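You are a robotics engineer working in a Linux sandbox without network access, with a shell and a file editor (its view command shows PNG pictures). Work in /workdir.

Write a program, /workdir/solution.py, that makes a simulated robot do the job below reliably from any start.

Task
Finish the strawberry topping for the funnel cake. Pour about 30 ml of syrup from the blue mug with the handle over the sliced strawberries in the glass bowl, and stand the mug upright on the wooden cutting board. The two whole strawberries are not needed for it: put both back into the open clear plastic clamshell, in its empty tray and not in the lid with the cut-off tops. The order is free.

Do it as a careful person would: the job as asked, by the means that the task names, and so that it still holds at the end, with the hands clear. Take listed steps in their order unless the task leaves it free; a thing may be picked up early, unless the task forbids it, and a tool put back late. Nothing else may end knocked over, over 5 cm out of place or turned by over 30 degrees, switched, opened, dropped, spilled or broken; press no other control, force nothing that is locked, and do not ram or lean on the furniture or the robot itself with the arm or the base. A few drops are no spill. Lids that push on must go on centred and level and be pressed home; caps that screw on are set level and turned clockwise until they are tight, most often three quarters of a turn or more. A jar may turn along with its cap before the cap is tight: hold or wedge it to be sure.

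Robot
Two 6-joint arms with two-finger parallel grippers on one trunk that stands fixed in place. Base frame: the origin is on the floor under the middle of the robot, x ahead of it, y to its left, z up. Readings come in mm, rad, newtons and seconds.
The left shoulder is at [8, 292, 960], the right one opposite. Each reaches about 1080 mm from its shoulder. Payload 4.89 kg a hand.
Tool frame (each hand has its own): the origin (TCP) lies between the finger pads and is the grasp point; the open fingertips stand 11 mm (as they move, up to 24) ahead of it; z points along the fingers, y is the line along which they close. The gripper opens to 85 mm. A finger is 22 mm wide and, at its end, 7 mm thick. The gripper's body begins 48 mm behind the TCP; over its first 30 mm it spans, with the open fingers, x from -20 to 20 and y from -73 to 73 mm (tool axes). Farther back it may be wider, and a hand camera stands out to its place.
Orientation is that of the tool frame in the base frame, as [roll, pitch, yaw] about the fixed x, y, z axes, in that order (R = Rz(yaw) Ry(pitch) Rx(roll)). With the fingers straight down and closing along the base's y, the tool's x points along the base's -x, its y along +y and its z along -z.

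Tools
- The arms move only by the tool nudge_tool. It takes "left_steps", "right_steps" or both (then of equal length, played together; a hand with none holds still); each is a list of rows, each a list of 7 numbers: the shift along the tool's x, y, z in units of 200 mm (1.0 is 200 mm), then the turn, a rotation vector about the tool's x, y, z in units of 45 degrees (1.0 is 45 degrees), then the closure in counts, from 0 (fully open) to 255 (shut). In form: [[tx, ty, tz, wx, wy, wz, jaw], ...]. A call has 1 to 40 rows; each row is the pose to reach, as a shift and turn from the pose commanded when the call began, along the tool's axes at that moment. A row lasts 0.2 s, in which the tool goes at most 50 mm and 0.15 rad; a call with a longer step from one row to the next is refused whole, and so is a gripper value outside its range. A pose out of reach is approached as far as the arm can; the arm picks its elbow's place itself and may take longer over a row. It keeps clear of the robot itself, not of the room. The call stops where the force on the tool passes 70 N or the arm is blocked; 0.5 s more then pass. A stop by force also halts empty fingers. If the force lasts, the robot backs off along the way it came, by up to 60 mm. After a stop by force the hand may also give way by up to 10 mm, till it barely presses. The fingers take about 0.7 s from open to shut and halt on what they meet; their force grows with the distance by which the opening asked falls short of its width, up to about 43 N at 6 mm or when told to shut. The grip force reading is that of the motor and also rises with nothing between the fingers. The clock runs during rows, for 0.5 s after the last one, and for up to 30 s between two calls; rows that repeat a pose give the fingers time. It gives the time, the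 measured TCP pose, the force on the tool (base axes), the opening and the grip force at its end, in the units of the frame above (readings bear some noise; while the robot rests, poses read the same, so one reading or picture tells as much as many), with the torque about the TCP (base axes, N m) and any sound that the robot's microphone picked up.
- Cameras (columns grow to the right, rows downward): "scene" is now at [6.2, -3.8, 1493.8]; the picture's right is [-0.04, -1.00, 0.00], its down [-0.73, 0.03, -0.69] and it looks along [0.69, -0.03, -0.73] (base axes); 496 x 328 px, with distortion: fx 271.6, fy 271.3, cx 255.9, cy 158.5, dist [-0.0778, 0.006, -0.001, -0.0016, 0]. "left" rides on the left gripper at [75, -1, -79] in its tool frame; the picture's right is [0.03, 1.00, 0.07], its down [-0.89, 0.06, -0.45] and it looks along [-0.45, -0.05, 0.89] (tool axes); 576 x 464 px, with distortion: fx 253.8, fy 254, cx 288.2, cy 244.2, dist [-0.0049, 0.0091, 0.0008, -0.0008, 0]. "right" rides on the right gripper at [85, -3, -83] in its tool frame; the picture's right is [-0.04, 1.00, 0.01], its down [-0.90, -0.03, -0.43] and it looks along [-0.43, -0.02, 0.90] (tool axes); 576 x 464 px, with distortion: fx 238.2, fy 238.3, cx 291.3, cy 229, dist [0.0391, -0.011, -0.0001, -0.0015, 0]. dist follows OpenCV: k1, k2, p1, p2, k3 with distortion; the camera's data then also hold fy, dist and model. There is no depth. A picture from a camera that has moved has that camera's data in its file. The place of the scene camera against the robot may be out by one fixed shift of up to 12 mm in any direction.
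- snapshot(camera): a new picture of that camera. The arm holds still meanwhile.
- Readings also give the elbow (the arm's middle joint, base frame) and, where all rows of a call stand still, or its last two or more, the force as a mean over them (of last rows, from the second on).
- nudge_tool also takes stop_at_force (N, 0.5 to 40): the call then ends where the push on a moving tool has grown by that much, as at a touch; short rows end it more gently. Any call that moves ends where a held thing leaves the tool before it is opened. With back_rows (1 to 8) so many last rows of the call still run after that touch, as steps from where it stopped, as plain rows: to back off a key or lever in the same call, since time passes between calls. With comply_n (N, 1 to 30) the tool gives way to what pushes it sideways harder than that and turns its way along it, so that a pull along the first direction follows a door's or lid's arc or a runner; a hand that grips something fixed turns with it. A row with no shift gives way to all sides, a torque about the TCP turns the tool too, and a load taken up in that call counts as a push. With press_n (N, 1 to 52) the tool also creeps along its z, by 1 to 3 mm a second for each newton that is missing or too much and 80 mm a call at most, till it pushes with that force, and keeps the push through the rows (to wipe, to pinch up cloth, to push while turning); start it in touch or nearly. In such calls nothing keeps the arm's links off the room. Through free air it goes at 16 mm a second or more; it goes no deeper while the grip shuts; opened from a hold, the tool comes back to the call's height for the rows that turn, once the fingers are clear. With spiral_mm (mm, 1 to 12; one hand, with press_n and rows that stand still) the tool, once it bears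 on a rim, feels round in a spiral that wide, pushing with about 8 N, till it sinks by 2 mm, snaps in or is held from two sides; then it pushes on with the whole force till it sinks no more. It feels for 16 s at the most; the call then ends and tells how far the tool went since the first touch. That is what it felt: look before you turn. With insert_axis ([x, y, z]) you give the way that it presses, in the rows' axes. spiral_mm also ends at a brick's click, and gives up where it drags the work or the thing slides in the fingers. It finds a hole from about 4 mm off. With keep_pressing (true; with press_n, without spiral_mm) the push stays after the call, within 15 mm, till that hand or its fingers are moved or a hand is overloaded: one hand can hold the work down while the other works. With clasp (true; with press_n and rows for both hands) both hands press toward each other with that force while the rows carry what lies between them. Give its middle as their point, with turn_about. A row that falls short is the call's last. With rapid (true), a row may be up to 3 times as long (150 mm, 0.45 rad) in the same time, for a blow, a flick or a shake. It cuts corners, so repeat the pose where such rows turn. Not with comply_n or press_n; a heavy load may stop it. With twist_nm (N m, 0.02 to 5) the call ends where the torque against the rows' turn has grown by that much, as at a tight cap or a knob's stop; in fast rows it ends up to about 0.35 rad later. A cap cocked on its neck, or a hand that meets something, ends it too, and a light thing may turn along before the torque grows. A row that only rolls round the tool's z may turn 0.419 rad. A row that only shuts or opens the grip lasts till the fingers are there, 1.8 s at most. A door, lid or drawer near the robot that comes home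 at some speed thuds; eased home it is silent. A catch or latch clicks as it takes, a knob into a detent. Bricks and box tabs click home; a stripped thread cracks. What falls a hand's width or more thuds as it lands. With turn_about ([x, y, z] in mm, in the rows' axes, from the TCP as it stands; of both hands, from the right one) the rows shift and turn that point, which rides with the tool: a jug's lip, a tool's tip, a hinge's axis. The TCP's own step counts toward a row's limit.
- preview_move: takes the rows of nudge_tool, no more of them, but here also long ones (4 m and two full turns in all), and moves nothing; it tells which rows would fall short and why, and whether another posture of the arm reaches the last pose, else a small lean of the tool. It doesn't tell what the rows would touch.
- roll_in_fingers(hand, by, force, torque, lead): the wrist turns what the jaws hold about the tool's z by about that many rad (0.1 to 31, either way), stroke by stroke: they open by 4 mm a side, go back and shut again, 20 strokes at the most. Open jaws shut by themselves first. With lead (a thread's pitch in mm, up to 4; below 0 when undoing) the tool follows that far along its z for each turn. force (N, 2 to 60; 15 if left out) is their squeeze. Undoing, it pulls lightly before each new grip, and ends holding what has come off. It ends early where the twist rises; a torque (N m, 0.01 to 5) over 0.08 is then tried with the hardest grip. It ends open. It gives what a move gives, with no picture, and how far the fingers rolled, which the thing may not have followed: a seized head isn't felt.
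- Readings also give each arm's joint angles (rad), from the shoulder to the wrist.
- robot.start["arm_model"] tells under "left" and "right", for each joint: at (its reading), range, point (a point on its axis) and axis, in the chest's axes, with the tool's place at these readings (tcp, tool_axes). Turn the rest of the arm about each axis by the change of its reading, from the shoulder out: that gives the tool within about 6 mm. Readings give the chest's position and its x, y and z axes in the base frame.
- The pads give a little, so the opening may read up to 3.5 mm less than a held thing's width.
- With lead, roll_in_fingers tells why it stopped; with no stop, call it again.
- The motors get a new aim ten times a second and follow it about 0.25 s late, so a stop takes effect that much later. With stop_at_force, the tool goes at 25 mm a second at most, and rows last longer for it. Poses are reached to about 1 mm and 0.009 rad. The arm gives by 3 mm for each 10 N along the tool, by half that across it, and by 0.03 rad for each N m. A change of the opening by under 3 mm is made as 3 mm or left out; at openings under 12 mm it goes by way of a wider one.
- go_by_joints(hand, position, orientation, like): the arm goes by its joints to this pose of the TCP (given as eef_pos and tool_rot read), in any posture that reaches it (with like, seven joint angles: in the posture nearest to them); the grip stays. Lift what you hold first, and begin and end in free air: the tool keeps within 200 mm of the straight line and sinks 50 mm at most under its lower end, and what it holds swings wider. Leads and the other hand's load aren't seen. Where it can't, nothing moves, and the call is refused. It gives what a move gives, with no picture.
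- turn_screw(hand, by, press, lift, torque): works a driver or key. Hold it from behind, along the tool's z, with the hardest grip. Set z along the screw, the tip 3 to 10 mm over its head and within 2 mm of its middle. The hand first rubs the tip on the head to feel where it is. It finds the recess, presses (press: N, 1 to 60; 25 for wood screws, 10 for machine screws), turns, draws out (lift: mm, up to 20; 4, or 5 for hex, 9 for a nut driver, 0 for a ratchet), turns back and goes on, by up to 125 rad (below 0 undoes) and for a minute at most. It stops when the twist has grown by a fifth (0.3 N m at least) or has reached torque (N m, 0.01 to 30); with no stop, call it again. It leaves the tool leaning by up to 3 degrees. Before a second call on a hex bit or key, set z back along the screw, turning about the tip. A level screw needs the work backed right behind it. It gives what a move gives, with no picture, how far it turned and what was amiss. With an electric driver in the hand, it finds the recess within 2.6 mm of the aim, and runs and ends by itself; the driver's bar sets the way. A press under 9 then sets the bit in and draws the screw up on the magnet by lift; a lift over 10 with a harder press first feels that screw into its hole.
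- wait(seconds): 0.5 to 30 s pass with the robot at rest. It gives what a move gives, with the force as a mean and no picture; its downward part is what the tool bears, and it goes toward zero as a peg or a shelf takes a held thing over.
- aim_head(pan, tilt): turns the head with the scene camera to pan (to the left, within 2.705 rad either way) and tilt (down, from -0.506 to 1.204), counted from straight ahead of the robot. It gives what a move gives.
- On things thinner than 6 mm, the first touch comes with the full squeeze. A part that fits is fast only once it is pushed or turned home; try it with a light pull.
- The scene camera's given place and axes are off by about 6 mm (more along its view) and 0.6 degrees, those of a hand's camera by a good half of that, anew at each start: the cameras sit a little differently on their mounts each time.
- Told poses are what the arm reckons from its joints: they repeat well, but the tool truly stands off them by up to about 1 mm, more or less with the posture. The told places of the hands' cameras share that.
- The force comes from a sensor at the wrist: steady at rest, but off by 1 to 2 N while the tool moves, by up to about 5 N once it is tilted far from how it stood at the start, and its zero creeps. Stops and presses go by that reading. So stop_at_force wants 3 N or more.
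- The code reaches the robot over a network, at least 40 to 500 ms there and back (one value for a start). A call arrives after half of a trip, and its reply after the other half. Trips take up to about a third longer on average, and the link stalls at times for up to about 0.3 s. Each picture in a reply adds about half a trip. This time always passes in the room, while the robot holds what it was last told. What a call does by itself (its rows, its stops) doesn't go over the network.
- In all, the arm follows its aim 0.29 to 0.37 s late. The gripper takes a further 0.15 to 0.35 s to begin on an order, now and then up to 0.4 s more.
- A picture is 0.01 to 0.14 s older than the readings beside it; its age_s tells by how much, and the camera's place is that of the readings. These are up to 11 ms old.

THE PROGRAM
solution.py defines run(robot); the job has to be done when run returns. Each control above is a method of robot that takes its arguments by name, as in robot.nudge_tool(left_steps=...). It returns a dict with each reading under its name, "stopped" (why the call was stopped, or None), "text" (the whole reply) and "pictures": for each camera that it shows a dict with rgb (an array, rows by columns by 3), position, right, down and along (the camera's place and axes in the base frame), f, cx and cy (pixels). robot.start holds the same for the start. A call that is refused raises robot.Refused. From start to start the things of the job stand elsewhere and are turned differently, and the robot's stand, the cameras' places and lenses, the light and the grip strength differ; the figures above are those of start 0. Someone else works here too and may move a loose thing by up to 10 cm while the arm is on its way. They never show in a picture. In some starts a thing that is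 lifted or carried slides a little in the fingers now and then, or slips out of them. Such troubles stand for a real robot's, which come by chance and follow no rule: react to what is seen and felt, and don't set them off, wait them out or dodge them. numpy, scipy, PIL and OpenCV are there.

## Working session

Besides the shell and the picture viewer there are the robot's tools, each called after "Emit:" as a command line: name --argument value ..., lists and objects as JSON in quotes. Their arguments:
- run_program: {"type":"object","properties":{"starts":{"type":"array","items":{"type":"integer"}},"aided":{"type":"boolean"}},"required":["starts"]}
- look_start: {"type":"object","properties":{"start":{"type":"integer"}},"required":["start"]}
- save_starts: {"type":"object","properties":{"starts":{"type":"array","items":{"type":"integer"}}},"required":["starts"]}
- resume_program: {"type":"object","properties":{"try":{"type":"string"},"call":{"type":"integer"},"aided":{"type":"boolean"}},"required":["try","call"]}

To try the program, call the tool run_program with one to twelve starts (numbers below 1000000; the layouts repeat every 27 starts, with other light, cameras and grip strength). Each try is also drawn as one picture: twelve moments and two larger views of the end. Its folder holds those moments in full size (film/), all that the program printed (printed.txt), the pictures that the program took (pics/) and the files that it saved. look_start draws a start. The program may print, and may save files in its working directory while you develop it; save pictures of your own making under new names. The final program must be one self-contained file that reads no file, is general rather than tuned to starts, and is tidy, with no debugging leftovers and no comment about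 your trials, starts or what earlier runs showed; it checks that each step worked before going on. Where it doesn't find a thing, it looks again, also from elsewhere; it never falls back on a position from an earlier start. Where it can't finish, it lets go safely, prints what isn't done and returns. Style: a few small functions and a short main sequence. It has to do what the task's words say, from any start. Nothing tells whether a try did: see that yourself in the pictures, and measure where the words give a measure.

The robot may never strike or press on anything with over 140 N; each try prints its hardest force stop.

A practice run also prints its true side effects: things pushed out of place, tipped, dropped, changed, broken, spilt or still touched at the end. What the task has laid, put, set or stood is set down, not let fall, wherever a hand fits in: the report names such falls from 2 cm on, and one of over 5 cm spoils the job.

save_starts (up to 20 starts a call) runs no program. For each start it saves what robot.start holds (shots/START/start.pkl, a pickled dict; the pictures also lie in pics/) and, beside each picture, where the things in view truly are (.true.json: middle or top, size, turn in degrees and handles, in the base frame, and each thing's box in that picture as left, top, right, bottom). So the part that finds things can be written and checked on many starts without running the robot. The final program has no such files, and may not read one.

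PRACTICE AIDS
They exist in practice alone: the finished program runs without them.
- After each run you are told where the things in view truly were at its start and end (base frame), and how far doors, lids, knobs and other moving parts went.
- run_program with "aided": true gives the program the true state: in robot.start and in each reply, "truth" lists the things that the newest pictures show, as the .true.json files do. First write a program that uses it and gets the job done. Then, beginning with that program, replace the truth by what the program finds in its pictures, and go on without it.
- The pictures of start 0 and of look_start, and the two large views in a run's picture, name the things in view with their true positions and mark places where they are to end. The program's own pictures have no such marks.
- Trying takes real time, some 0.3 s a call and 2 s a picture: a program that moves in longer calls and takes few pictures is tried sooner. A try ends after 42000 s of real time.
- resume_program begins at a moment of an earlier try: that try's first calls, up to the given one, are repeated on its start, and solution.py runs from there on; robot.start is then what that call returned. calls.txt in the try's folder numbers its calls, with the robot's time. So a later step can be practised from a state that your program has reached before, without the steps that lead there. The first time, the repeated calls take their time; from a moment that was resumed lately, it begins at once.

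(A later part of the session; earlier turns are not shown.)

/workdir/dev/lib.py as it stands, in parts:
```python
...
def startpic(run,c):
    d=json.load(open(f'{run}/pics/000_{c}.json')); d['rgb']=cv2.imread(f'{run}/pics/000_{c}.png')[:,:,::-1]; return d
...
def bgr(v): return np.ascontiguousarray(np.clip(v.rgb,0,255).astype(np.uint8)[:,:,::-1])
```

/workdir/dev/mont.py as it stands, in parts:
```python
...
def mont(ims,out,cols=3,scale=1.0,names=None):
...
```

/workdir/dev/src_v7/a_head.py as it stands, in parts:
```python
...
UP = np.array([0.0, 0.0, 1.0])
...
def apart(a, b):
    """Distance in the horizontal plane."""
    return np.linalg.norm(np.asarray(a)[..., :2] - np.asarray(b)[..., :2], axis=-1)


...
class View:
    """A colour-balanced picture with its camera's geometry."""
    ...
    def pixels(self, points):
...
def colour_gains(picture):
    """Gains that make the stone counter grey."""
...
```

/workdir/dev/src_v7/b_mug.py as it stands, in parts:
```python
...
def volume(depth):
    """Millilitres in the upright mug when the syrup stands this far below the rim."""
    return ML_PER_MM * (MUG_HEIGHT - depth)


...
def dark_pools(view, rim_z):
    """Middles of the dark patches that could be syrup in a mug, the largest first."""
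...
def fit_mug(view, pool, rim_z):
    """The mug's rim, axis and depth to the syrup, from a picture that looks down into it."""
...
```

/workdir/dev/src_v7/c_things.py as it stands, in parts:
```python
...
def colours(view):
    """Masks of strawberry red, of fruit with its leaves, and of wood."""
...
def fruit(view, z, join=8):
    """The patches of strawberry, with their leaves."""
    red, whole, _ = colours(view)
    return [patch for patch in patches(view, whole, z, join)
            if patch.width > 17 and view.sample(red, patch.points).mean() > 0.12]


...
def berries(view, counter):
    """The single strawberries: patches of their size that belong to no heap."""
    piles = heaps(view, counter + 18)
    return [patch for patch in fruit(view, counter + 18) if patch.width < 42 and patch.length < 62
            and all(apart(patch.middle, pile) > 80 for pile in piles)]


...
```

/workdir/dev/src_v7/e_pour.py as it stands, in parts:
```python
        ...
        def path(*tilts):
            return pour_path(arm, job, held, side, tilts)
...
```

View /workdir/runs/033_start20/film.png

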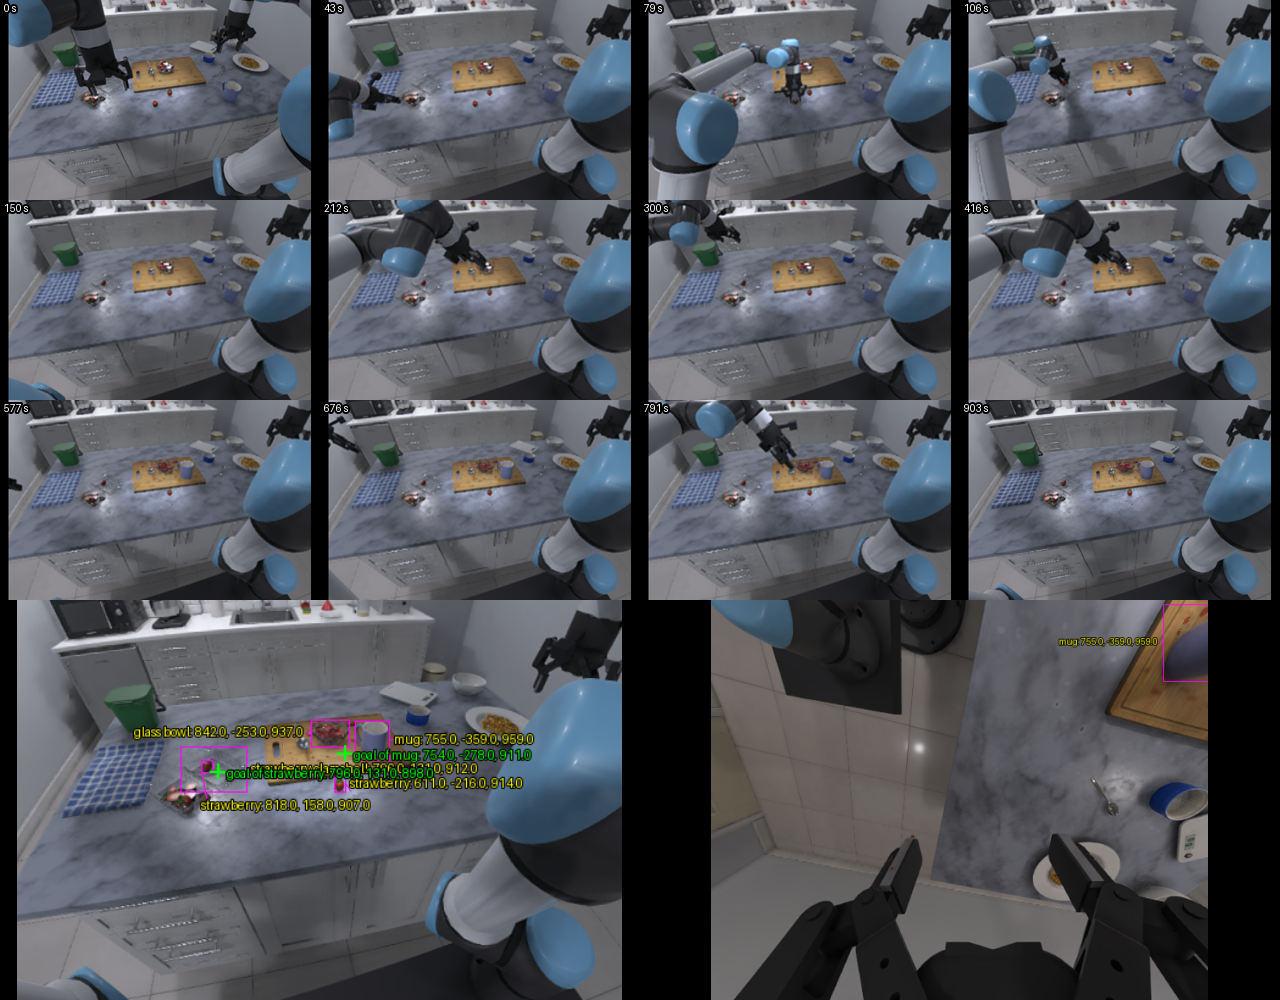

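View /workdir/runs/033_start24/film.png

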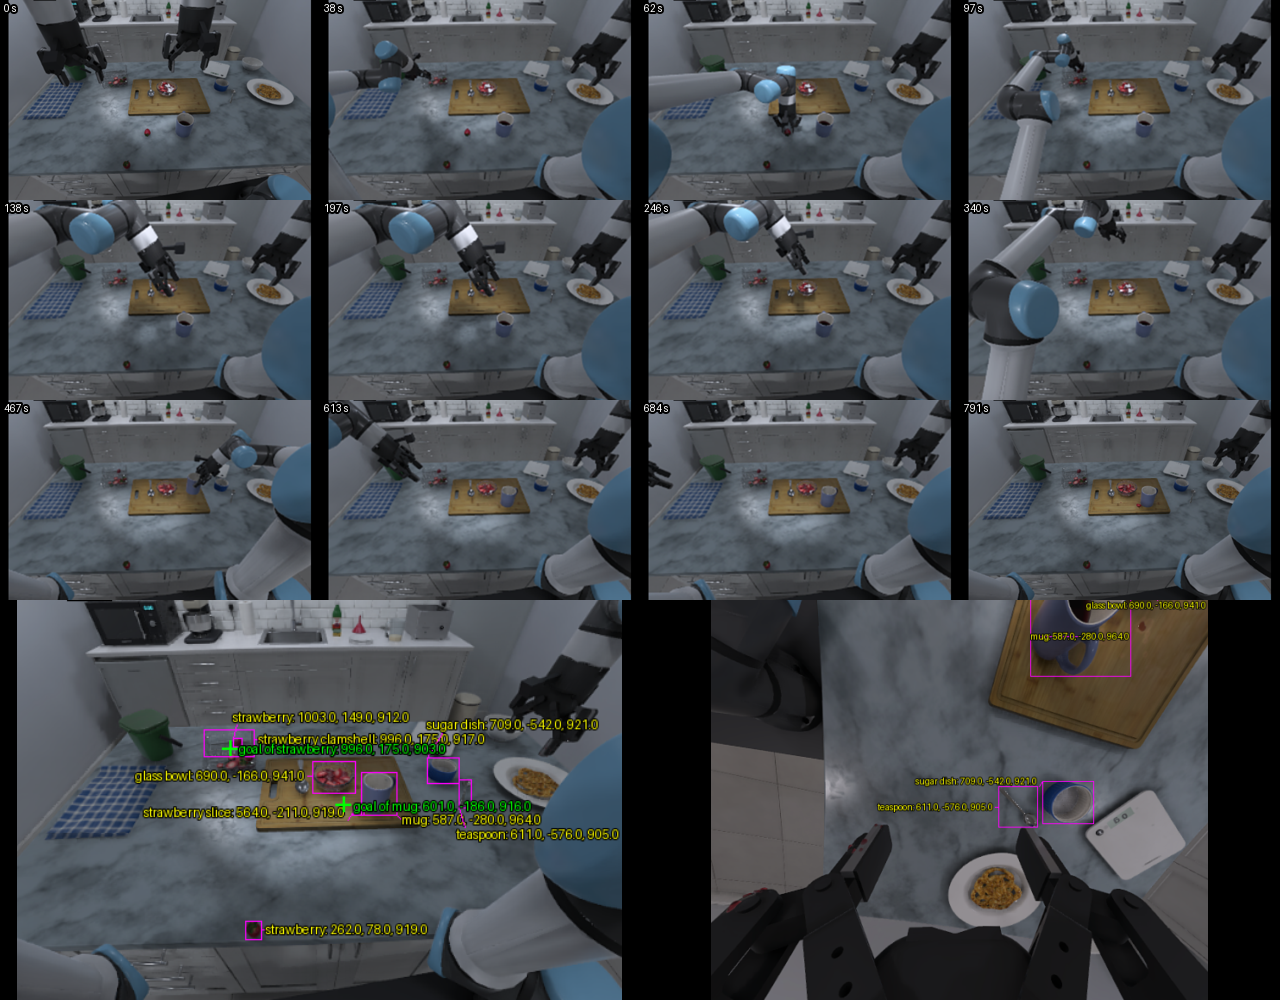

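```bash
cd /workdir; ls runs/033_start20 runs/033_start20/film; ls runs/033_start20/pics | grep png | tr '\n' ' '; echo; ls runs/033_start26/pics | grep png | tr '\n' ' '; cat dev/lib.py | head -60; cat dev/mont.py; cat dev/build.py; cat dev/ed.py
```

```text
runs/033_start20:
calls.txt
film
film.png
pics
printed.txt
solution.py

runs/033_start20/film:
00_0s.png
01_43s.png
02_79s.png
03_106s.png
04_150s.png
05_212s.png
06_300s.png
07_416s.png
08_577s.png
09_676s.png
10_791s.png
11_903s.png
000_left.png 000_right.png 000_scene.png 005_right.png 007_right.png 016_right.png 020_right.png 025_left.png 027_left.png 031_left.png 035_left.png 041_left.png 062_left.png 065_left.png 111_left.png 121_left.png 125_left.png 128_left.png 132_left.png 135_left.png 139_left.png 142_left.png 146_left.png 149_left.png 152_left.png 157_left.png 161_left.png 164_left.png 167_left.png 171_left.png 174_left.png 178_left.png 185_left.png 189_left.png 192_left.png 195_left.png 198_left.png 202_left.png 205_left.png 208_left.png 211_left.png 215_left.png 219_left.png 223_left.png 226_left.png 229_left.png 232_left.png 236_left.png 240_left.png 246_left.png 250_left.png 253_left.png 256_left.png 259_left.png 263_left.png 266_left.png 269_left.png 272_left.png 276_left.png 280_left.png 283_left.png 286_left.png 290_left.png 293_left.png 296_left.png 300_left.png 307_left.png 310_left.png 313_left.png 316_left.png 320_left.png 323_left.png 326_left.png 329_left.png 332_left.png 335_left.png 340_left.png 343_left.png 346_left.png 349_left.png 352_left.png 356_left.png 360_left.png 366_left.png 370_left.png 373_left.png 376_left.png 379_left.png 382_left.png 385_left.png 388_left.png 392_left.png 395_left.png 399_left.png 402_left.png 405_left.png 408_left.png 412_left.png 415_left.png 419_left.png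 427_right.png 430_right.png 433_right.png 436_right.png 438_right.png 440_right.png 442_right.png 445_right.png 447_right.png 451_right.png 456_right.png 460_right.png 465_right.png 469_right.png 473_right.png 481_right.png 484_left.png 487_left.png 490_left.png 493_left.png 496_left.png 499_left.png 504_left.png 508_left.png 511_left.png 514_left.png 518_left.png 521_left.png 524_left.png 528_left.png 533_left.png 537_left.png 542_left.png 548_left.png 551_left.png 554_left.png 557_left.png 560_left.png 564_left.png 568_left.png 572_left.png 575_left.png 578_left.png 582_left.png 585_left.png 588_left.png 592_left.png 597_left.png 601_left.png 606_left.png 612_left.png 615_left.png 619_left.png 622_left.png 625_left.png 629_left.png 633_left.png 637_left.png 640_left.png 643_left.png 647_left.png 650_left.png 653_left.png 657_left.png 661_left.png 666_left.png 671_left.png 677_left.png 680_left.png 684_left.png 687_left.png 690_left.png 693_left.png 697_left.png 702_left.png 705_left.png 708_left.png 712_left.png 715_left.png 718_left.png 722_left.png 726_left.png 730_left.png 735_left.png 742_left.png 745_left.png 748_left.png 751_left.png 754_left.png 757_left.png 761_left.png 765_left.png 768_left.png 771_left.png 775_left.png 778_left.png 782_left.png 786_left.png 790_left.png 794_left.png 799_left.png 
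000_left.png 000_right.png 000_scene.png 005_right.png 007_right.png 016_right.png 020_right.png 024_right.png 027_right.png 032_left.png 035_left.png 039_left.png 042_left.png 048_left.png 061_left.png 063_left.png 110_left.png 120_left.png 124_left.png 127_left.png 133_left.png 153_left.png 156_left.png 201_left.png 210_left.png 215_right.png 217_right.png 220_right.png 224_right.png 227_right.png 230_right.png 232_right.png 235_right.png 237_right.png 240_right.png 242_right.png 246_right.png 251_right.png 255_right.png 260_right.png 268_right.png import pickle,glob,sys,time,warnings
sys.path.insert(0,'/workdir/dev')
from mont import mont
exec(''.join(open(f).read() for f in sorted(glob.glob('/workdir/src/[a-d]_*.py'))))
np.set_printoptions(precision=2,suppress=True,linewidth=200)
import json
def startpic(run,c):
    d=json.load(open(f'{run}/pics/000_{c}.json')); d['rgb']=cv2.imread(f'{run}/pics/000_{c}.png')[:,:,::-1]; return d
def logs(pat):
    for run in sorted(glob.glob(pat)):
        G={c:colour_gains(startpic(run,c)) for c in ['scene','left','right']}
        L=pickle.load(open(run+'/log.pkl','rb'))
        z0=L[0]['T']['mug'][0]['foot_top_z'][0]
        for l in L: l['view']=View(l['pic'],G[l['cam']]); l['z0']=z0
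        yield run.split('/')[-1],L
def note(*a): pass
def looks(run):
    out=[]
    with open(run+'/looks.pkl','rb') as f:
        while True:
            try: l=pickle.load(f)
            except EOFError: return out
            l['view']=View(l['pic'],l['gains']); l['view'].eye=l['eye']; out.append(l)
def bgr(v): return np.ascontiguousarray(np.clip(v.rgb,0,255).astype(np.uint8)[:,:,::-1])
import sys,cv2,numpy as np,os
def mont(ims,out,cols=3,scale=1.0,names=None):
    H=max(i.shape[0] for i in ims);W=max(i.shape[1] for i in ims)
    T=[]
    for k,i in enumerate(ims):
        t=np.zeros((H,W,3),np.uint8);t[:i.shape[0],:i.shape[1]]=i if i.ndim==3 else i[...,None]
        t=cv2.resize(t,None,fx=scale,fy=scale,interpolation=cv2.INTER_CUBIC if scale>1 else cv2.INTER_AREA)
        if names: cv2.putText(t,str(names[k]),(4,16),0,0.5,(0,255,255),1)
        T.append(t)
    while len(T)%cols: T.append(T[0]*0)
    cv2.imwrite(out,np.vstack([np.hstack(T[i:i+cols]) for i in range(0,len(T),cols)]))
if __name__=='__main__':
    fs=sys.argv[3:]
    mont([cv2.imread(f) for f in fs],'dev/m.png',int(sys.argv[1]),float(sys.argv[2]),[f.split('/')[1]+' '+os.path.basename(f)[:-4] for f in fs])
import glob,sys
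s=''.join(open(f).read() for f in sorted(glob.glob('/workdir/src/*.py')))
if 'final' in sys.argv:
    s=''.join(l for l in s.splitlines(True) if '# DBG' not in l)
else:
    s+=open('/workdir/dev/wrap.py').read()
    for f in sys.argv[1:]: s+=open(f).read()
open('/workdir/solution.py','w').write(s); compile(s,'s','exec'); print(len(s.splitlines()),'lines')
def sub(f,a,b):
    f='/workdir/src/'+f+'.py'
    s=open(f).read(); assert s.count(a)==1,(f,a,s.count(a)); open(f,'w').write(s.replace(a,b))
```

```bash
cd /workdir && cat >> dev/lib.py <<'E'
def pic(run,name):
    d=json.load(open(f'{run}/pics/{name}.json')); d['rgb']=cv2.imread(f'{run}/pics/{name}.png')[:,:,::-1]
    return View(d,colour_gains(startpic(run,name.split('_')[1])))
def names(run,cam=''):
    return sorted(f.split('/')[-1][:-4] for f in glob.glob(f'{run}/pics/*{cam}.png'))
E
cat > dev/t60.py <<'E'
from lib import *
for run,b,z,lo,hi in [('runs/033_start20',[611,-216],893,20,185),('runs/033_start24',[262,78],898,20,175)]:
    ims=[];ns=[]
    for n in names(run,'left'):
        if not lo<int(n[:3])<hi: continue
        v=pic(run,n); p=np.array([*b,z+18.]); uv=v.pixels(p)
        ins=0<uv[0]<576 and 0<uv[1]<464
        F=[(f.middle[:2].round(),round(f.width),round(f.length)) for f in fruit(v,z+18) if apart(f.middle,p)<90]
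        B=[f.middle[:2].round() for f in berries(v,z) if apart(f.middle,p)<60]
        print(run[-2:],n,v.eye.round(),uv.round(),ins,F,B)
        if ins:
            red,whole,wood=colours(v)
            im=bgr(v); m=np.zeros_like(im); m[wood]=(0,120,120); m[whole]=(0,255,0); m[red]=(0,0,255)
            x,y=uv.astype(int)
            c=lambda a:cv2.getRectSubPix(a,(80,80),(float(x),float(y)))
            ims.append(np.vstack([c(im),c(m)])); ns.append(n[:3])
    mont(ims,f'dev/m{run[-2:]}.png',8,2.0,ns)
E
cd /workdir && PYTHONPATH=dev python3 dev/t60.py
```

```text
Traceback (most recent call last):
  File "/workdir/dev/t60.py", line 1, in <module>
    from lib import *
  File "/workdir/dev/lib.py", line 3, in <module>
    from mont import mont
  File "/workdir/dev/mont.py", line 1, in <module>
    import sys,cv2,numpy as np,os
ModuleNotFoundError: No module named 'cv2'
```

```bash
cd /workdir && python3 dev/t60.py
```

```text
20 025_left [ 800.  380. 1312.] [503. 119.] True [(array([ 617., -227.]), 29, 65)] []
20 027_left [ 584.  257. 1142.] [631. 152.] False [] []
20 031_left [ 501.  129. 1312.] [240. 116.] True [(array([ 619., -224.]), 30, 44)] [array([ 619., -224.])]
20 035_left [ 564. -118. 1123.] [216. 199.] True [(array([ 616., -224.]), 30, 36)] [array([ 616., -224.])]
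20 041_left [ 514. -115. 1079.] [155. 353.] True [] []
20 062_left [ 513. -116. 1109.] [175. 335.] True [(array([ 597., -127.]), 55, 69), (array([ 609., -218.]), 22, 33)] [array([ 609., -218.])]
20 065_left [ 636.  224. 1144.] [629. 187.] False [] []
20 111_left [ 870.  129. 1102.] [731. 335.] False [] []
20 121_left [ 636.  222. 1144.] [627. 188.] False [] []
20 125_left [ 502.  129. 1314.] [241. 117.] True [(array([ 619., -224.]), 30, 43)] [array([ 619., -224.])]
20 128_left [ 502.  131. 1313.] [386. 150.] True [(array([ 621., -221.]), 30, 44)] [array([ 621., -221.])]
20 132_left [ 370.  129. 1313.] [145. 126.] True [(array([ 620., -223.]), 30, 50)] [array([ 620., -223.])]
20 135_left [ 371.  129. 1313.] [317.  94.] True [(array([ 623., -221.]), 31, 48)] [array([ 623., -221.])]
20 139_left [ 499.  380. 1313.] [380.  49.] True [(array([ 621., -225.]), 30, 63)] []
20 142_left [ 500.  381. 1313.] [561. 204.] True [(array([ 622., -223.]), 30, 65)] []
20 146_left [ 501. -131. 1310.] [203. 257.] True [(array([ 616., -220.]), 30, 31)] [array([ 616., -220.])]
20 149_left [ 501. -130. 1314.] [259. 218.] True [(array([ 619., -218.]), 29, 31)] [array([ 619., -218.])]
20 152_left [ 371.  380. 1315.] [324.  22.] True [(array([ 622., -224.]), 30, 66)] []
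20 157_left [ 371. -129. 1313.] [122. 298.] True [(array([ 618., -220.]), 30, 37)] [array([ 618., -220.])]
20 161_left [ 370. -130. 1312.] [185. 188.] True [(array([ 621., -218.]), 30, 37)] [array([ 621., -218.])]
20 164_left [ 800.  129. 1315.] [415. 157.] True [(array([ 614., -224.]), 28, 45)] [array([ 614., -224.])]
20 167_left [ 800.  130. 1313.] [500. 319.] True [(array([ 616., -223.]), 28, 47)] [array([ 616., -223.])]
20 171_left [ 802.  380. 1312.] [502. 120.] True [(array([ 617., -226.]), 28, 65)] []
20 174_left [ 801.  380. 1313.] [634. 383.] False [] []
20 178_left [ 800. -131. 1311.] [387. 353.] True [] []
24 025_left [ 800.  380. 1318.] [654. 269.] False [] []
24 027_left [ 750.  191. 1147.] [-1000. -1000.] False [] []
24 031_left [ 500.  130. 1318.] [447. 229.] True [(array([260.,  74.]), 30, 36)] [array([260.,  74.])]
24 035_left [ 419.  -20. 1127.] [512. 319.] True [(array([256.,  78.]), 30, 46)] [array([256.,  78.])]
24 041_left [ 373.   -9. 1080.] [415. -47.] False [] []
24 062_left [ 372.   -9. 1112.] [397.  -7.] False [] []
24 065_left [ 812.  205. 1149.] [-1000. -1000.] False [] []
24 112_left [1017.  133. 1110.] [-1000. -1000.] False [] []
24 123_left [ 812.  206. 1148.] [-1000. -1000.] False [] []
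24 127_left [ 500.  129. 1317.] [448. 230.] True [(array([259.,  74.]), 31, 36)] [array([259.,  74.])]
24 130_left [ 501.  130. 1318.] [421. 355.] True [] []
24 133_left [ 370.  129. 1317.] [363. 217.] True [(array([261.,  73.]), 28, 34)] [array([261.,  73.])]
24 137_left [ 371.  131. 1318.] [372. 279.] True [(array([268.,  79.]), 19, 28)] [array([268.,  79.])]
24 140_left [ 500.  379. 1318.] [513. 170.] True [(array([261.,  71.]), 29, 48)] [array([261.,  71.])]
24 144_left [ 499.  380. 1318.] [516. 372.] True [] []
24 147_left [ 500. -130. 1316.] [482. 340.] True [] []
24 151_left [ 501. -129. 1318.] [357. 461.] True [] []
24 154_left [ 369.  380. 1318.] [439. 131.] True [(array([263.,  71.]), 28, 41)] [array([263.,  71.])]
24 159_left [ 370. -131. 1316.] [420. 347.] True [] []
24 162_left [ 371. -130. 1318.] [310. 412.] True [] []
24 165_left [ 800.  129. 1319.] [621. 299.] False [] []
24 169_left [ 799.  131. 1318.] [483. 550.] False [] []
24 172_left [ 801.  380. 1318.] [653. 266.] False [] []
```

```bash
cd /workdir && sed -n 112,135p runs/033_start20/calls.txt | cut -c1-220; ls shots | tr '\n' ' '; python3 - <<'E'
import pickle,glob
f=sorted(glob.glob('shots/*/start.pkl'))[0]
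s=pickle.load(open(f,'rb'))
import numpy as np
np.set_printoptions(precision=2,suppress=True)
for side in ['left','right']:
    m=s['arm_model'][side]
    for k in m: print(side,k,np.array(m[k]).round(2).tolist())
E
cat dev/wrap.py; cat dev/berries_only.py; ls dev | tr '\n' ' '
```

```text
112 127.7 s nudge_tool
113 127.8 s snapshot
114 128.2 s preview_move
115 130.6 s nudge_tool
116 130.8 s snapshot
117 131.3 s preview_move
118 134.6 s nudge_tool
119 134.7 s snapshot
120 135.1 s preview_move
121 137.5 s nudge_tool
122 137.6 s snapshot
123 138.0 s preview_move
124 142.1 s nudge_tool
125 142.2 s snapshot
126 142.6 s preview_move
127 145.0 s nudge_tool
128 145.2 s snapshot
129 145.6 s preview_move
130 149.3 s nudge_tool
131 149.5 s snapshot
132 149.8 s preview_move
133 150.0 s preview_move
134 154.3 s nudge_tool
135 154.4 s snapshot
0 1 10 11 12 13 14 15 16 2 3 4 5 6 7 8 9 left at [0.38, -0.2, 0.0, 1.36, 1.16, 1.57, 0.38]
left range [[-2.97, 2.97], [-1.66, 1.95], [0.0, 0.0], [0.03, 2.86], [-1.15, 4.76], [-2.97, 2.97], [-3.05, 3.05]]
left point [[60.0, 420.0, 0.0], [8.3, 292.0, 0.0], [8.3, 292.0, 0.0], [-22.2, 445.6, 416.2], [310.3, 311.4, 574.7], [262.7, 193.6, 574.7], [355.5, 156.2, 474.7]]
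left axis [[0.0, 0.0, -1.0], [0.37, 0.93, 0.0], [0.0, 0.0, 0.0], [0.37, 0.93, 0.0], [-0.37, -0.93, 0.0], [0.93, -0.37, 0.0], [-0.0, 0.0, 1.0]]


np.set_printoptions(precision=1, suppress=True, linewidth=250, legacy='1.25')
import time
_t0 = time.time()
_now = [0.0, 1e9]
def note(*a):
    with open('notes.txt', 'a') as f: print(*[round(float(x), 2) if isinstance(x, (float, np.floating)) else x for x in a], f'@{_now[0]:.0f}s/{(time.time() - _t0) / 60:.0f}min', file=f)
_log = []
def look(self):
    import pickle
    d = self.robot.snapshot(camera=self.side)
    view = View(d["pictures"][self.side], self.gains)
    view.eye -= self.R @ self.camera_error
    with open('looks.pkl', 'ab') as f:
        pickle.dump(dict(cam=self.side, pic=d['pictures'][self.side], gains=self.gains, eye=view.eye, p=self.p, R=self.R, truth=d.get('truth'), held=bool(self.rest)), f)
    note('LOOK', len(_log), [(t['name'][-5:], t.get('centre'), t.get('yaw'), t.get('tilt')) for t in d.get('truth') or [] if 'centre' in t]); _log.append(0)
    return view
Arm.look = look
class Enough(Exception): pass
_read = Arm.read
def read(self, reply):
    _read(self, reply); _now[0] = reply['time_s']
    if _now[0] > min(_now[1], 650): raise Enough
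Arm.read = read
_pour = pour
def pour(arm, job, held):
    _pour(arm, job, held); _now[1] = min(_now[1], _now[0] + 130)
_run = run
def run(robot):
    try: _run(robot)
    except Enough: print('DEV GUARD stopped the run')
    note('END')

def serve_syrup(arm, job):
    """(skipped)"""
def feel_counter(arm, spot):
    return min(t['centre'][2] for t in arm.robot.start['truth'] if t['name'] == 'strawberry') - 12.5
base.py berries_only.py bowls.pkl build.py bw.py e1.py e2.py e3.py e4.py e5.py e6.py ed.py g0.py ik.py inhand.py lib.py lk.py m.png m2.png m20.png m24.png mont.py mugs.pkl pours.pkl show.py solution_final_v7.py src_v1 src_v2 src_v3 src_v4 src_v5 src_v6 src_v7 t1.py t10.py t11.py t12.py t13.py t14.py t15.py t16.py t17.py t18.py t19.py t2.py t20.py t21.py t22.py t23.py t24.py t25.py t26.py t27.py t28.py t29.py t3.py t30.py t31.py t32.py t33.py t34.py t35.py t36.py t37.py t38.py t39.py t4.py t40.py t41.py t42.py t43.py t44.py t45.py t46.py t47.py t48.py t49.py t5.py t50.py t51.py t52.py t53.py t54.py t55.py t56.py t57.py t6.py t60.py t7.py t8.py t9.py t_mug.py tab.py truth.py wrap.py x1.py x2.py x3.py x4.py x5.py x6.py x7.py Traceback (most recent call last):
  File "<stdin>", line 8, in <module>
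numpy._core._exceptions._UFuncOutputCastingError: Cannot cast ufunc 'multiply' output from dtype('float64') to dtype('bool') with casting rule 'same_kind'
```

```bash
cd /workdir && python3 dev/mont.py 3 0.9 runs/033_start20/pics/{460,465,469,473,481}_right.png runs/033_start20/pics/533_left.png && grep -n "" runs/033_start20/calls.txt | sed -n 425,460p
```

```text
425:425 523.1 s snapshot
426:426 526.5 s nudge_tool
427:427 530.1 s nudge_tool
428:428 535.5 s nudge_tool
429:429 535.7 s snapshot
430:430 537.0 s nudge_tool
431:431 540.3 s nudge_tool
432:432 543.0 s nudge_tool
433:433 544.4 s nudge_tool
434:434 546.4 s nudge_tool
435:435 547.4 s nudge_tool
436:436 547.5 s snapshot
437:437 550.9 s nudge_tool
438:438 555.3 s nudge_tool
439:439 555.4 s snapshot
440:440 558.7 s preview_move
441:441 561.5 s nudge_tool
442:442 561.6 s snapshot
443:443 562.0 s preview_move
444:444 564.4 s nudge_tool
445:445 564.6 s snapshot
446:446 565.0 s preview_move
447:447 567.6 s nudge_tool
448:448 567.8 s snapshot
449:449 568.3 s preview_move
450:450 570.7 s nudge_tool
451:451 570.8 s snapshot
452:452 571.2 s preview_move
453:453 573.7 s nudge_tool
454:454 573.8 s snapshot
455:455 574.2 s preview_move
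456:456 574.4 s preview_move
457:457 576.7 s nudge_tool
458:458 576.9 s snapshot
459:459 577.3 s preview_move
460:460 577.5 s preview_move
```

View /workdir/dev/m.png

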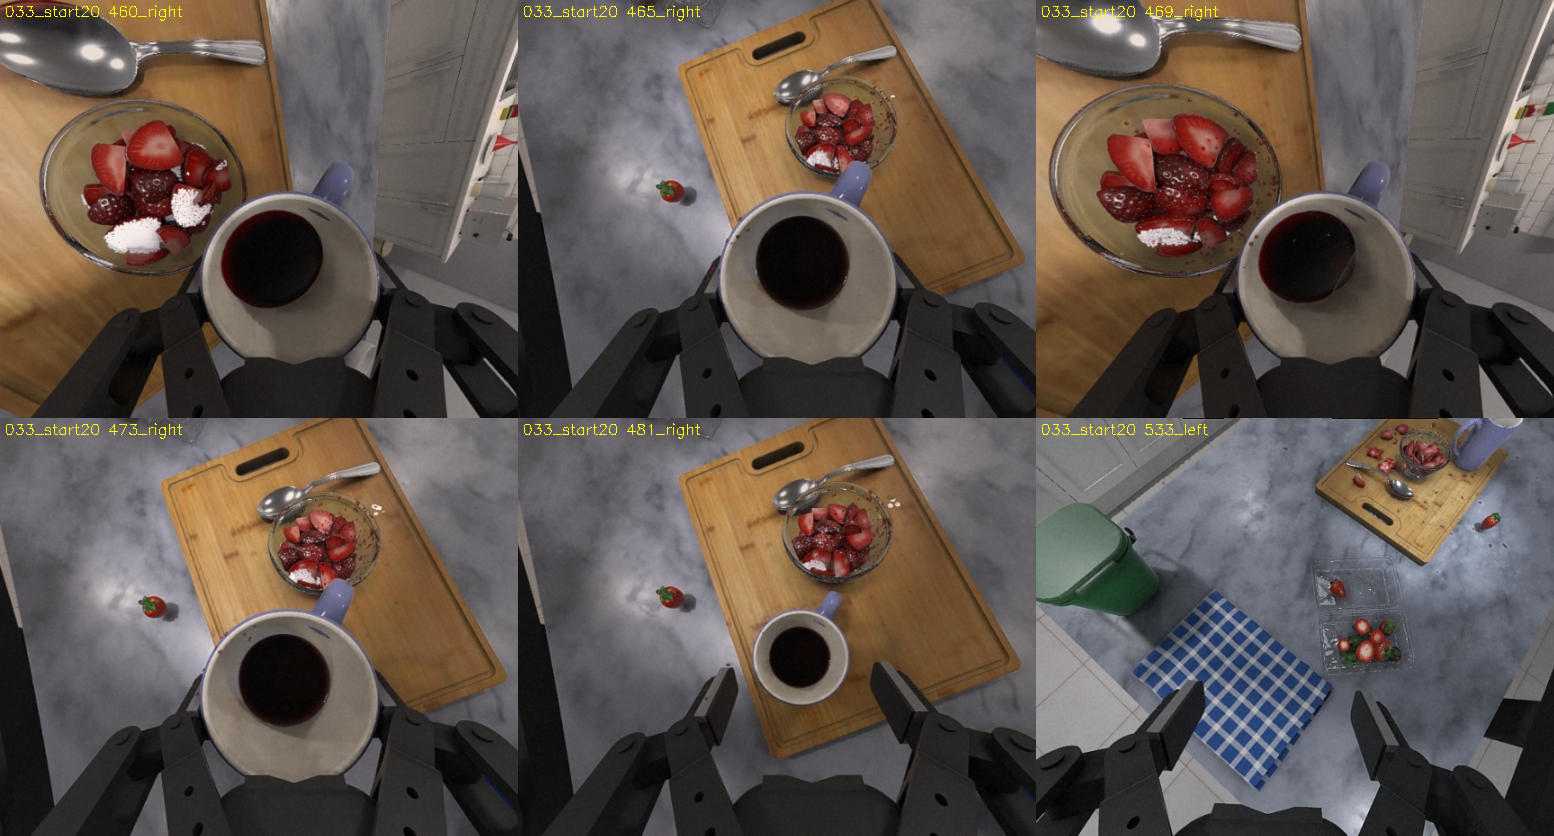

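```bash
cd /workdir && cat > dev/t61.py <<'E'
from lib import *
run=sys.argv[1]; b=np.array(eval(sys.argv[2]),float); lo=int(sys.argv[3]); hi=int(sys.argv[4])
ims=[];ns=[]
for n in names(run):
    if not lo<=int(n[:3])<=hi: continue
    v=pic(run,n); uv=v.pixels(b)
    if 20<uv[0]<556 and 10<uv[1]<400:
        s=int(300*250/np.linalg.norm(b-v.eye))
        ims.append(cv2.resize(cv2.getRectSubPix(bgr(v),(s,s),tuple(map(float,uv))),(260,260),interpolation=cv2.INTER_CUBIC)); ns.append(n[:5]+str(v.eye.astype(int)))
mont(ims[:24],'dev/m.png',6,1.0,ns); print(len(ims))
E
python3 dev/t61.py runs/033_start20 "[843,-255,937]" 473 560
```

```text
16
```

View /workdir/dev/m.png

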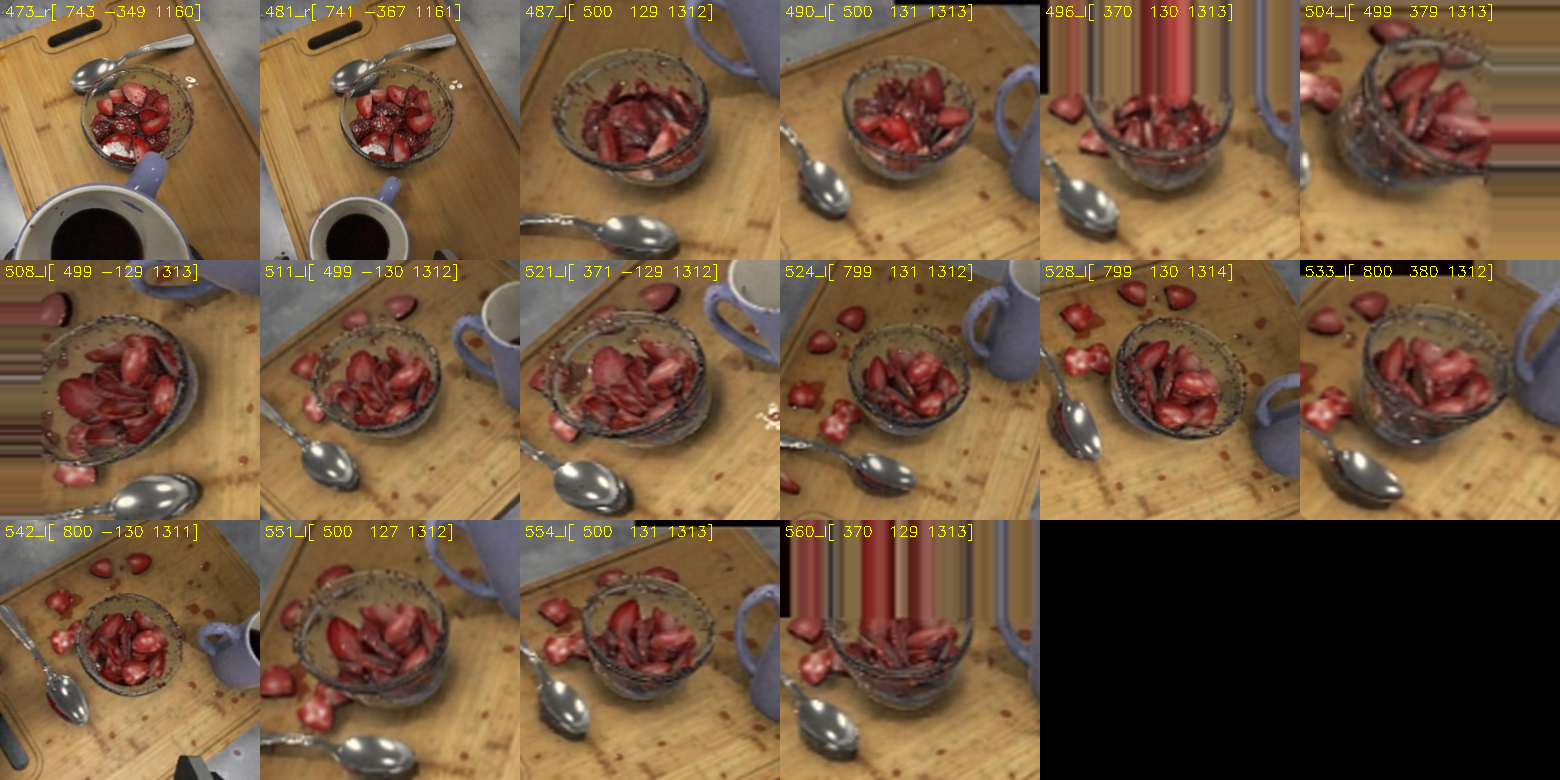

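```bash
cd /workdir && cat > dev/t62.py <<'E'
from lib import *
import re
from multiprocessing import Pool
def one(run):
    out=[]
    for n in names(run,'right')[-12:]:
        v=pic(run,n)
        # rim height guess: camera above the rim by 83 (held) or 149 (look)
        best=None
        for h in (83,149):
            near=v.eye-UP*h
            for pool in dark_pools(v,near[2])[:2]:
                if apart(pool,near)>60: continue
                m=fit_mug(v,pool,near[2])
                if m and abs(m.top[2]-near[2])<15: best=(h,m)
        if best: out.append(f"{n[:3]}{'h' if best[0]==83 else 'L'}:{volume(best[1].depth):.1f}")
        else: out.append(n[:3]+':-')
    return run[-7:]+' '+' '.join(out)
with Pool(4) as p:
    for s in p.map(one,sorted(glob.glob(sys.argv[1]))): print(s)
E
python3 dev/t62.py "runs/033_*" 2>&1 | grep -v Warn; nproc
```

```text
start17 224:- 227:- 229L:104.8 231L:104.7 233L:104.7 237h:106.2 239h:105.3 243h:103.0 248h:103.1 253:- 258h:73.5 265L:73.6
start18 226:- 229:- 232L:125.7 234L:126.2 236L:125.8 240h:126.1 242h:125.9 245h:125.9 251h:125.6 255:- 260h:93.2 268L:93.3
start19 227:- 230:- 232:- 234:- 236L:110.2 240h:110.5 242:- 246:- 251:- 255:- 260:- 268:-
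start20 438L:141.3 440L:141.7 442L:141.6 445h:142.1 447h:141.7 451h:142.0 456h:142.2 460:- 465h:118.2 469:- 473h:110.1 481L:110.5
start21 290:- 293:- 296L:121.1 298L:121.4 300L:121.3 303h:121.0 305h:121.6 309h:121.6 314h:120.8 318:- 323h:88.8 331L:88.1
start22 214:- 217:- 219L:139.6 221L:140.5 224L:141.0 227h:141.5 229h:141.0 233h:141.4 238h:140.9 243:- 248h:111.8 255L:110.3
start23 226:- 230:- 232L:127.9 234L:127.5 236L:127.2 240h:129.1 242h:129.2 245h:129.0 251h:127.9 255:- 260h:96.6 268L:95.2
start24 434:- 438:- 440L:117.1 442L:117.1 444L:117.3 447h:121.1 449h:121.1 452h:120.9 458h:122.5 462:- 467h:92.4 474L:89.5
start25 220:- 223:- 225L:115.4 228L:115.0 230L:115.0 233h:117.0 235h:116.9 239h:117.4 244h:117.5 249:- 254h:85.2 261L:85.3
start26 227:- 230:- 232L:127.1 235L:127.4 237L:127.7 240h:125.9 242h:125.4 246h:124.9 251h:125.1 255:- 260h:98.2 268L:101.5
2
```

```bash
cd /workdir && cat > dev/t63.py <<'E'
from lib import *
ims=[];ns=[]
for run in sorted(glob.glob(sys.argv[1]),key=lambda r:int(r.split('start')[1])):
    n=names(run,'right')[-1]; v=pic(run,n)
    ims.append(bgr(v)[0:380,120:520]); ns.append(run[5:]+' '+n)
mont(ims,'dev/m.png',4,1.0,ns)
E
python3 dev/t63.py "runs/033_*"
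```

```text
(no output)
```

View /workdir/dev/m.png

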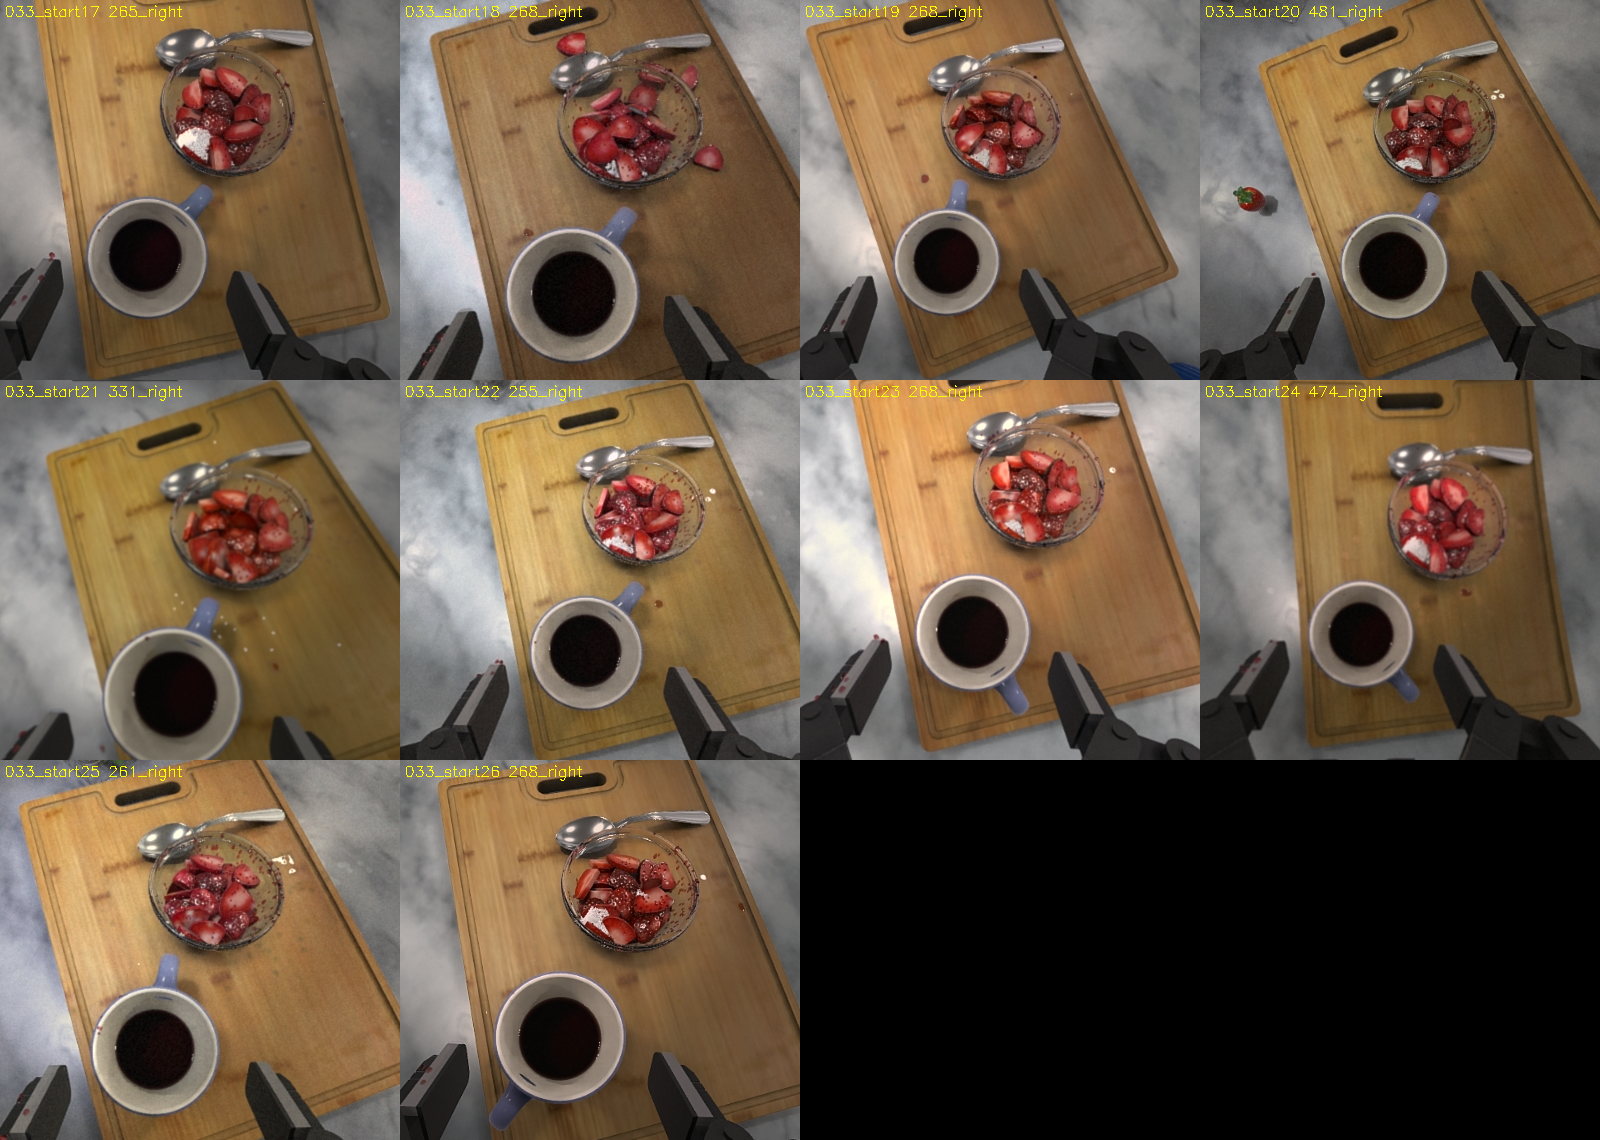

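```bash
cd /workdir && ls runs/033_start18/film; tail -28 runs/033_start18/calls.txt | tr '\n' ';'; python3 - <<'E'
import sys; sys.path.insert(0,'dev')
from lib import *
r='runs/033_start18'
ims=[cv2.imread(f'{r}/pics/{n}_right.png') for n in (251,255,260,268)]
fs=sorted(glob.glob(r+'/film/*'))[-2:]
for f in fs:
    im=cv2.imread(f); print(im.shape); h,w=im.shape[:2]
    ims.append(cv2.resize(im[int(h*.2):int(h*.6),int(w*.4):int(w*.73)],(576,464),interpolation=cv2.INTER_CUBIC))
mont(ims,'dev/m.png',3,0.9,[251,255,260,268]+[f[-11:] for f in fs])
E
```

```text
00_0s.png
01_19s.png
02_38s.png
03_50s.png
04_73s.png
05_92s.png
06_114s.png
07_136s.png
08_164s.png
09_186s.png
10_220s.png
11_252s.png
212 207.5 s nudge_tool;213 207.6 s snapshot;214 210.0 s nudge_tool;215 210.0 s snapshot;216 211.8 s nudge_tool;217 213.4 s nudge_tool;218 213.5 s snapshot;219 214.7 s nudge_tool;220 216.9 s nudge_tool;221 218.2 s nudge_tool;222 219.8 s nudge_tool;223 219.9 s snapshot;224 220.4 s preview_move;225 220.5 s preview_move;226 224.5 s nudge_tool;227 224.6 s snapshot;228 228.6 s nudge_tool;229 232.0 s nudge_tool;230 237.7 s nudge_tool;231 237.7 s snapshot;232 238.8 s nudge_tool;233 241.9 s nudge_tool;234 244.3 s nudge_tool;235 245.8 s nudge_tool;236 247.7 s nudge_tool;237 248.5 s nudge_tool;238 248.5 s snapshot;239 251.9 s nudge_tool;(400, 640, 3)
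(400, 640, 3)
```

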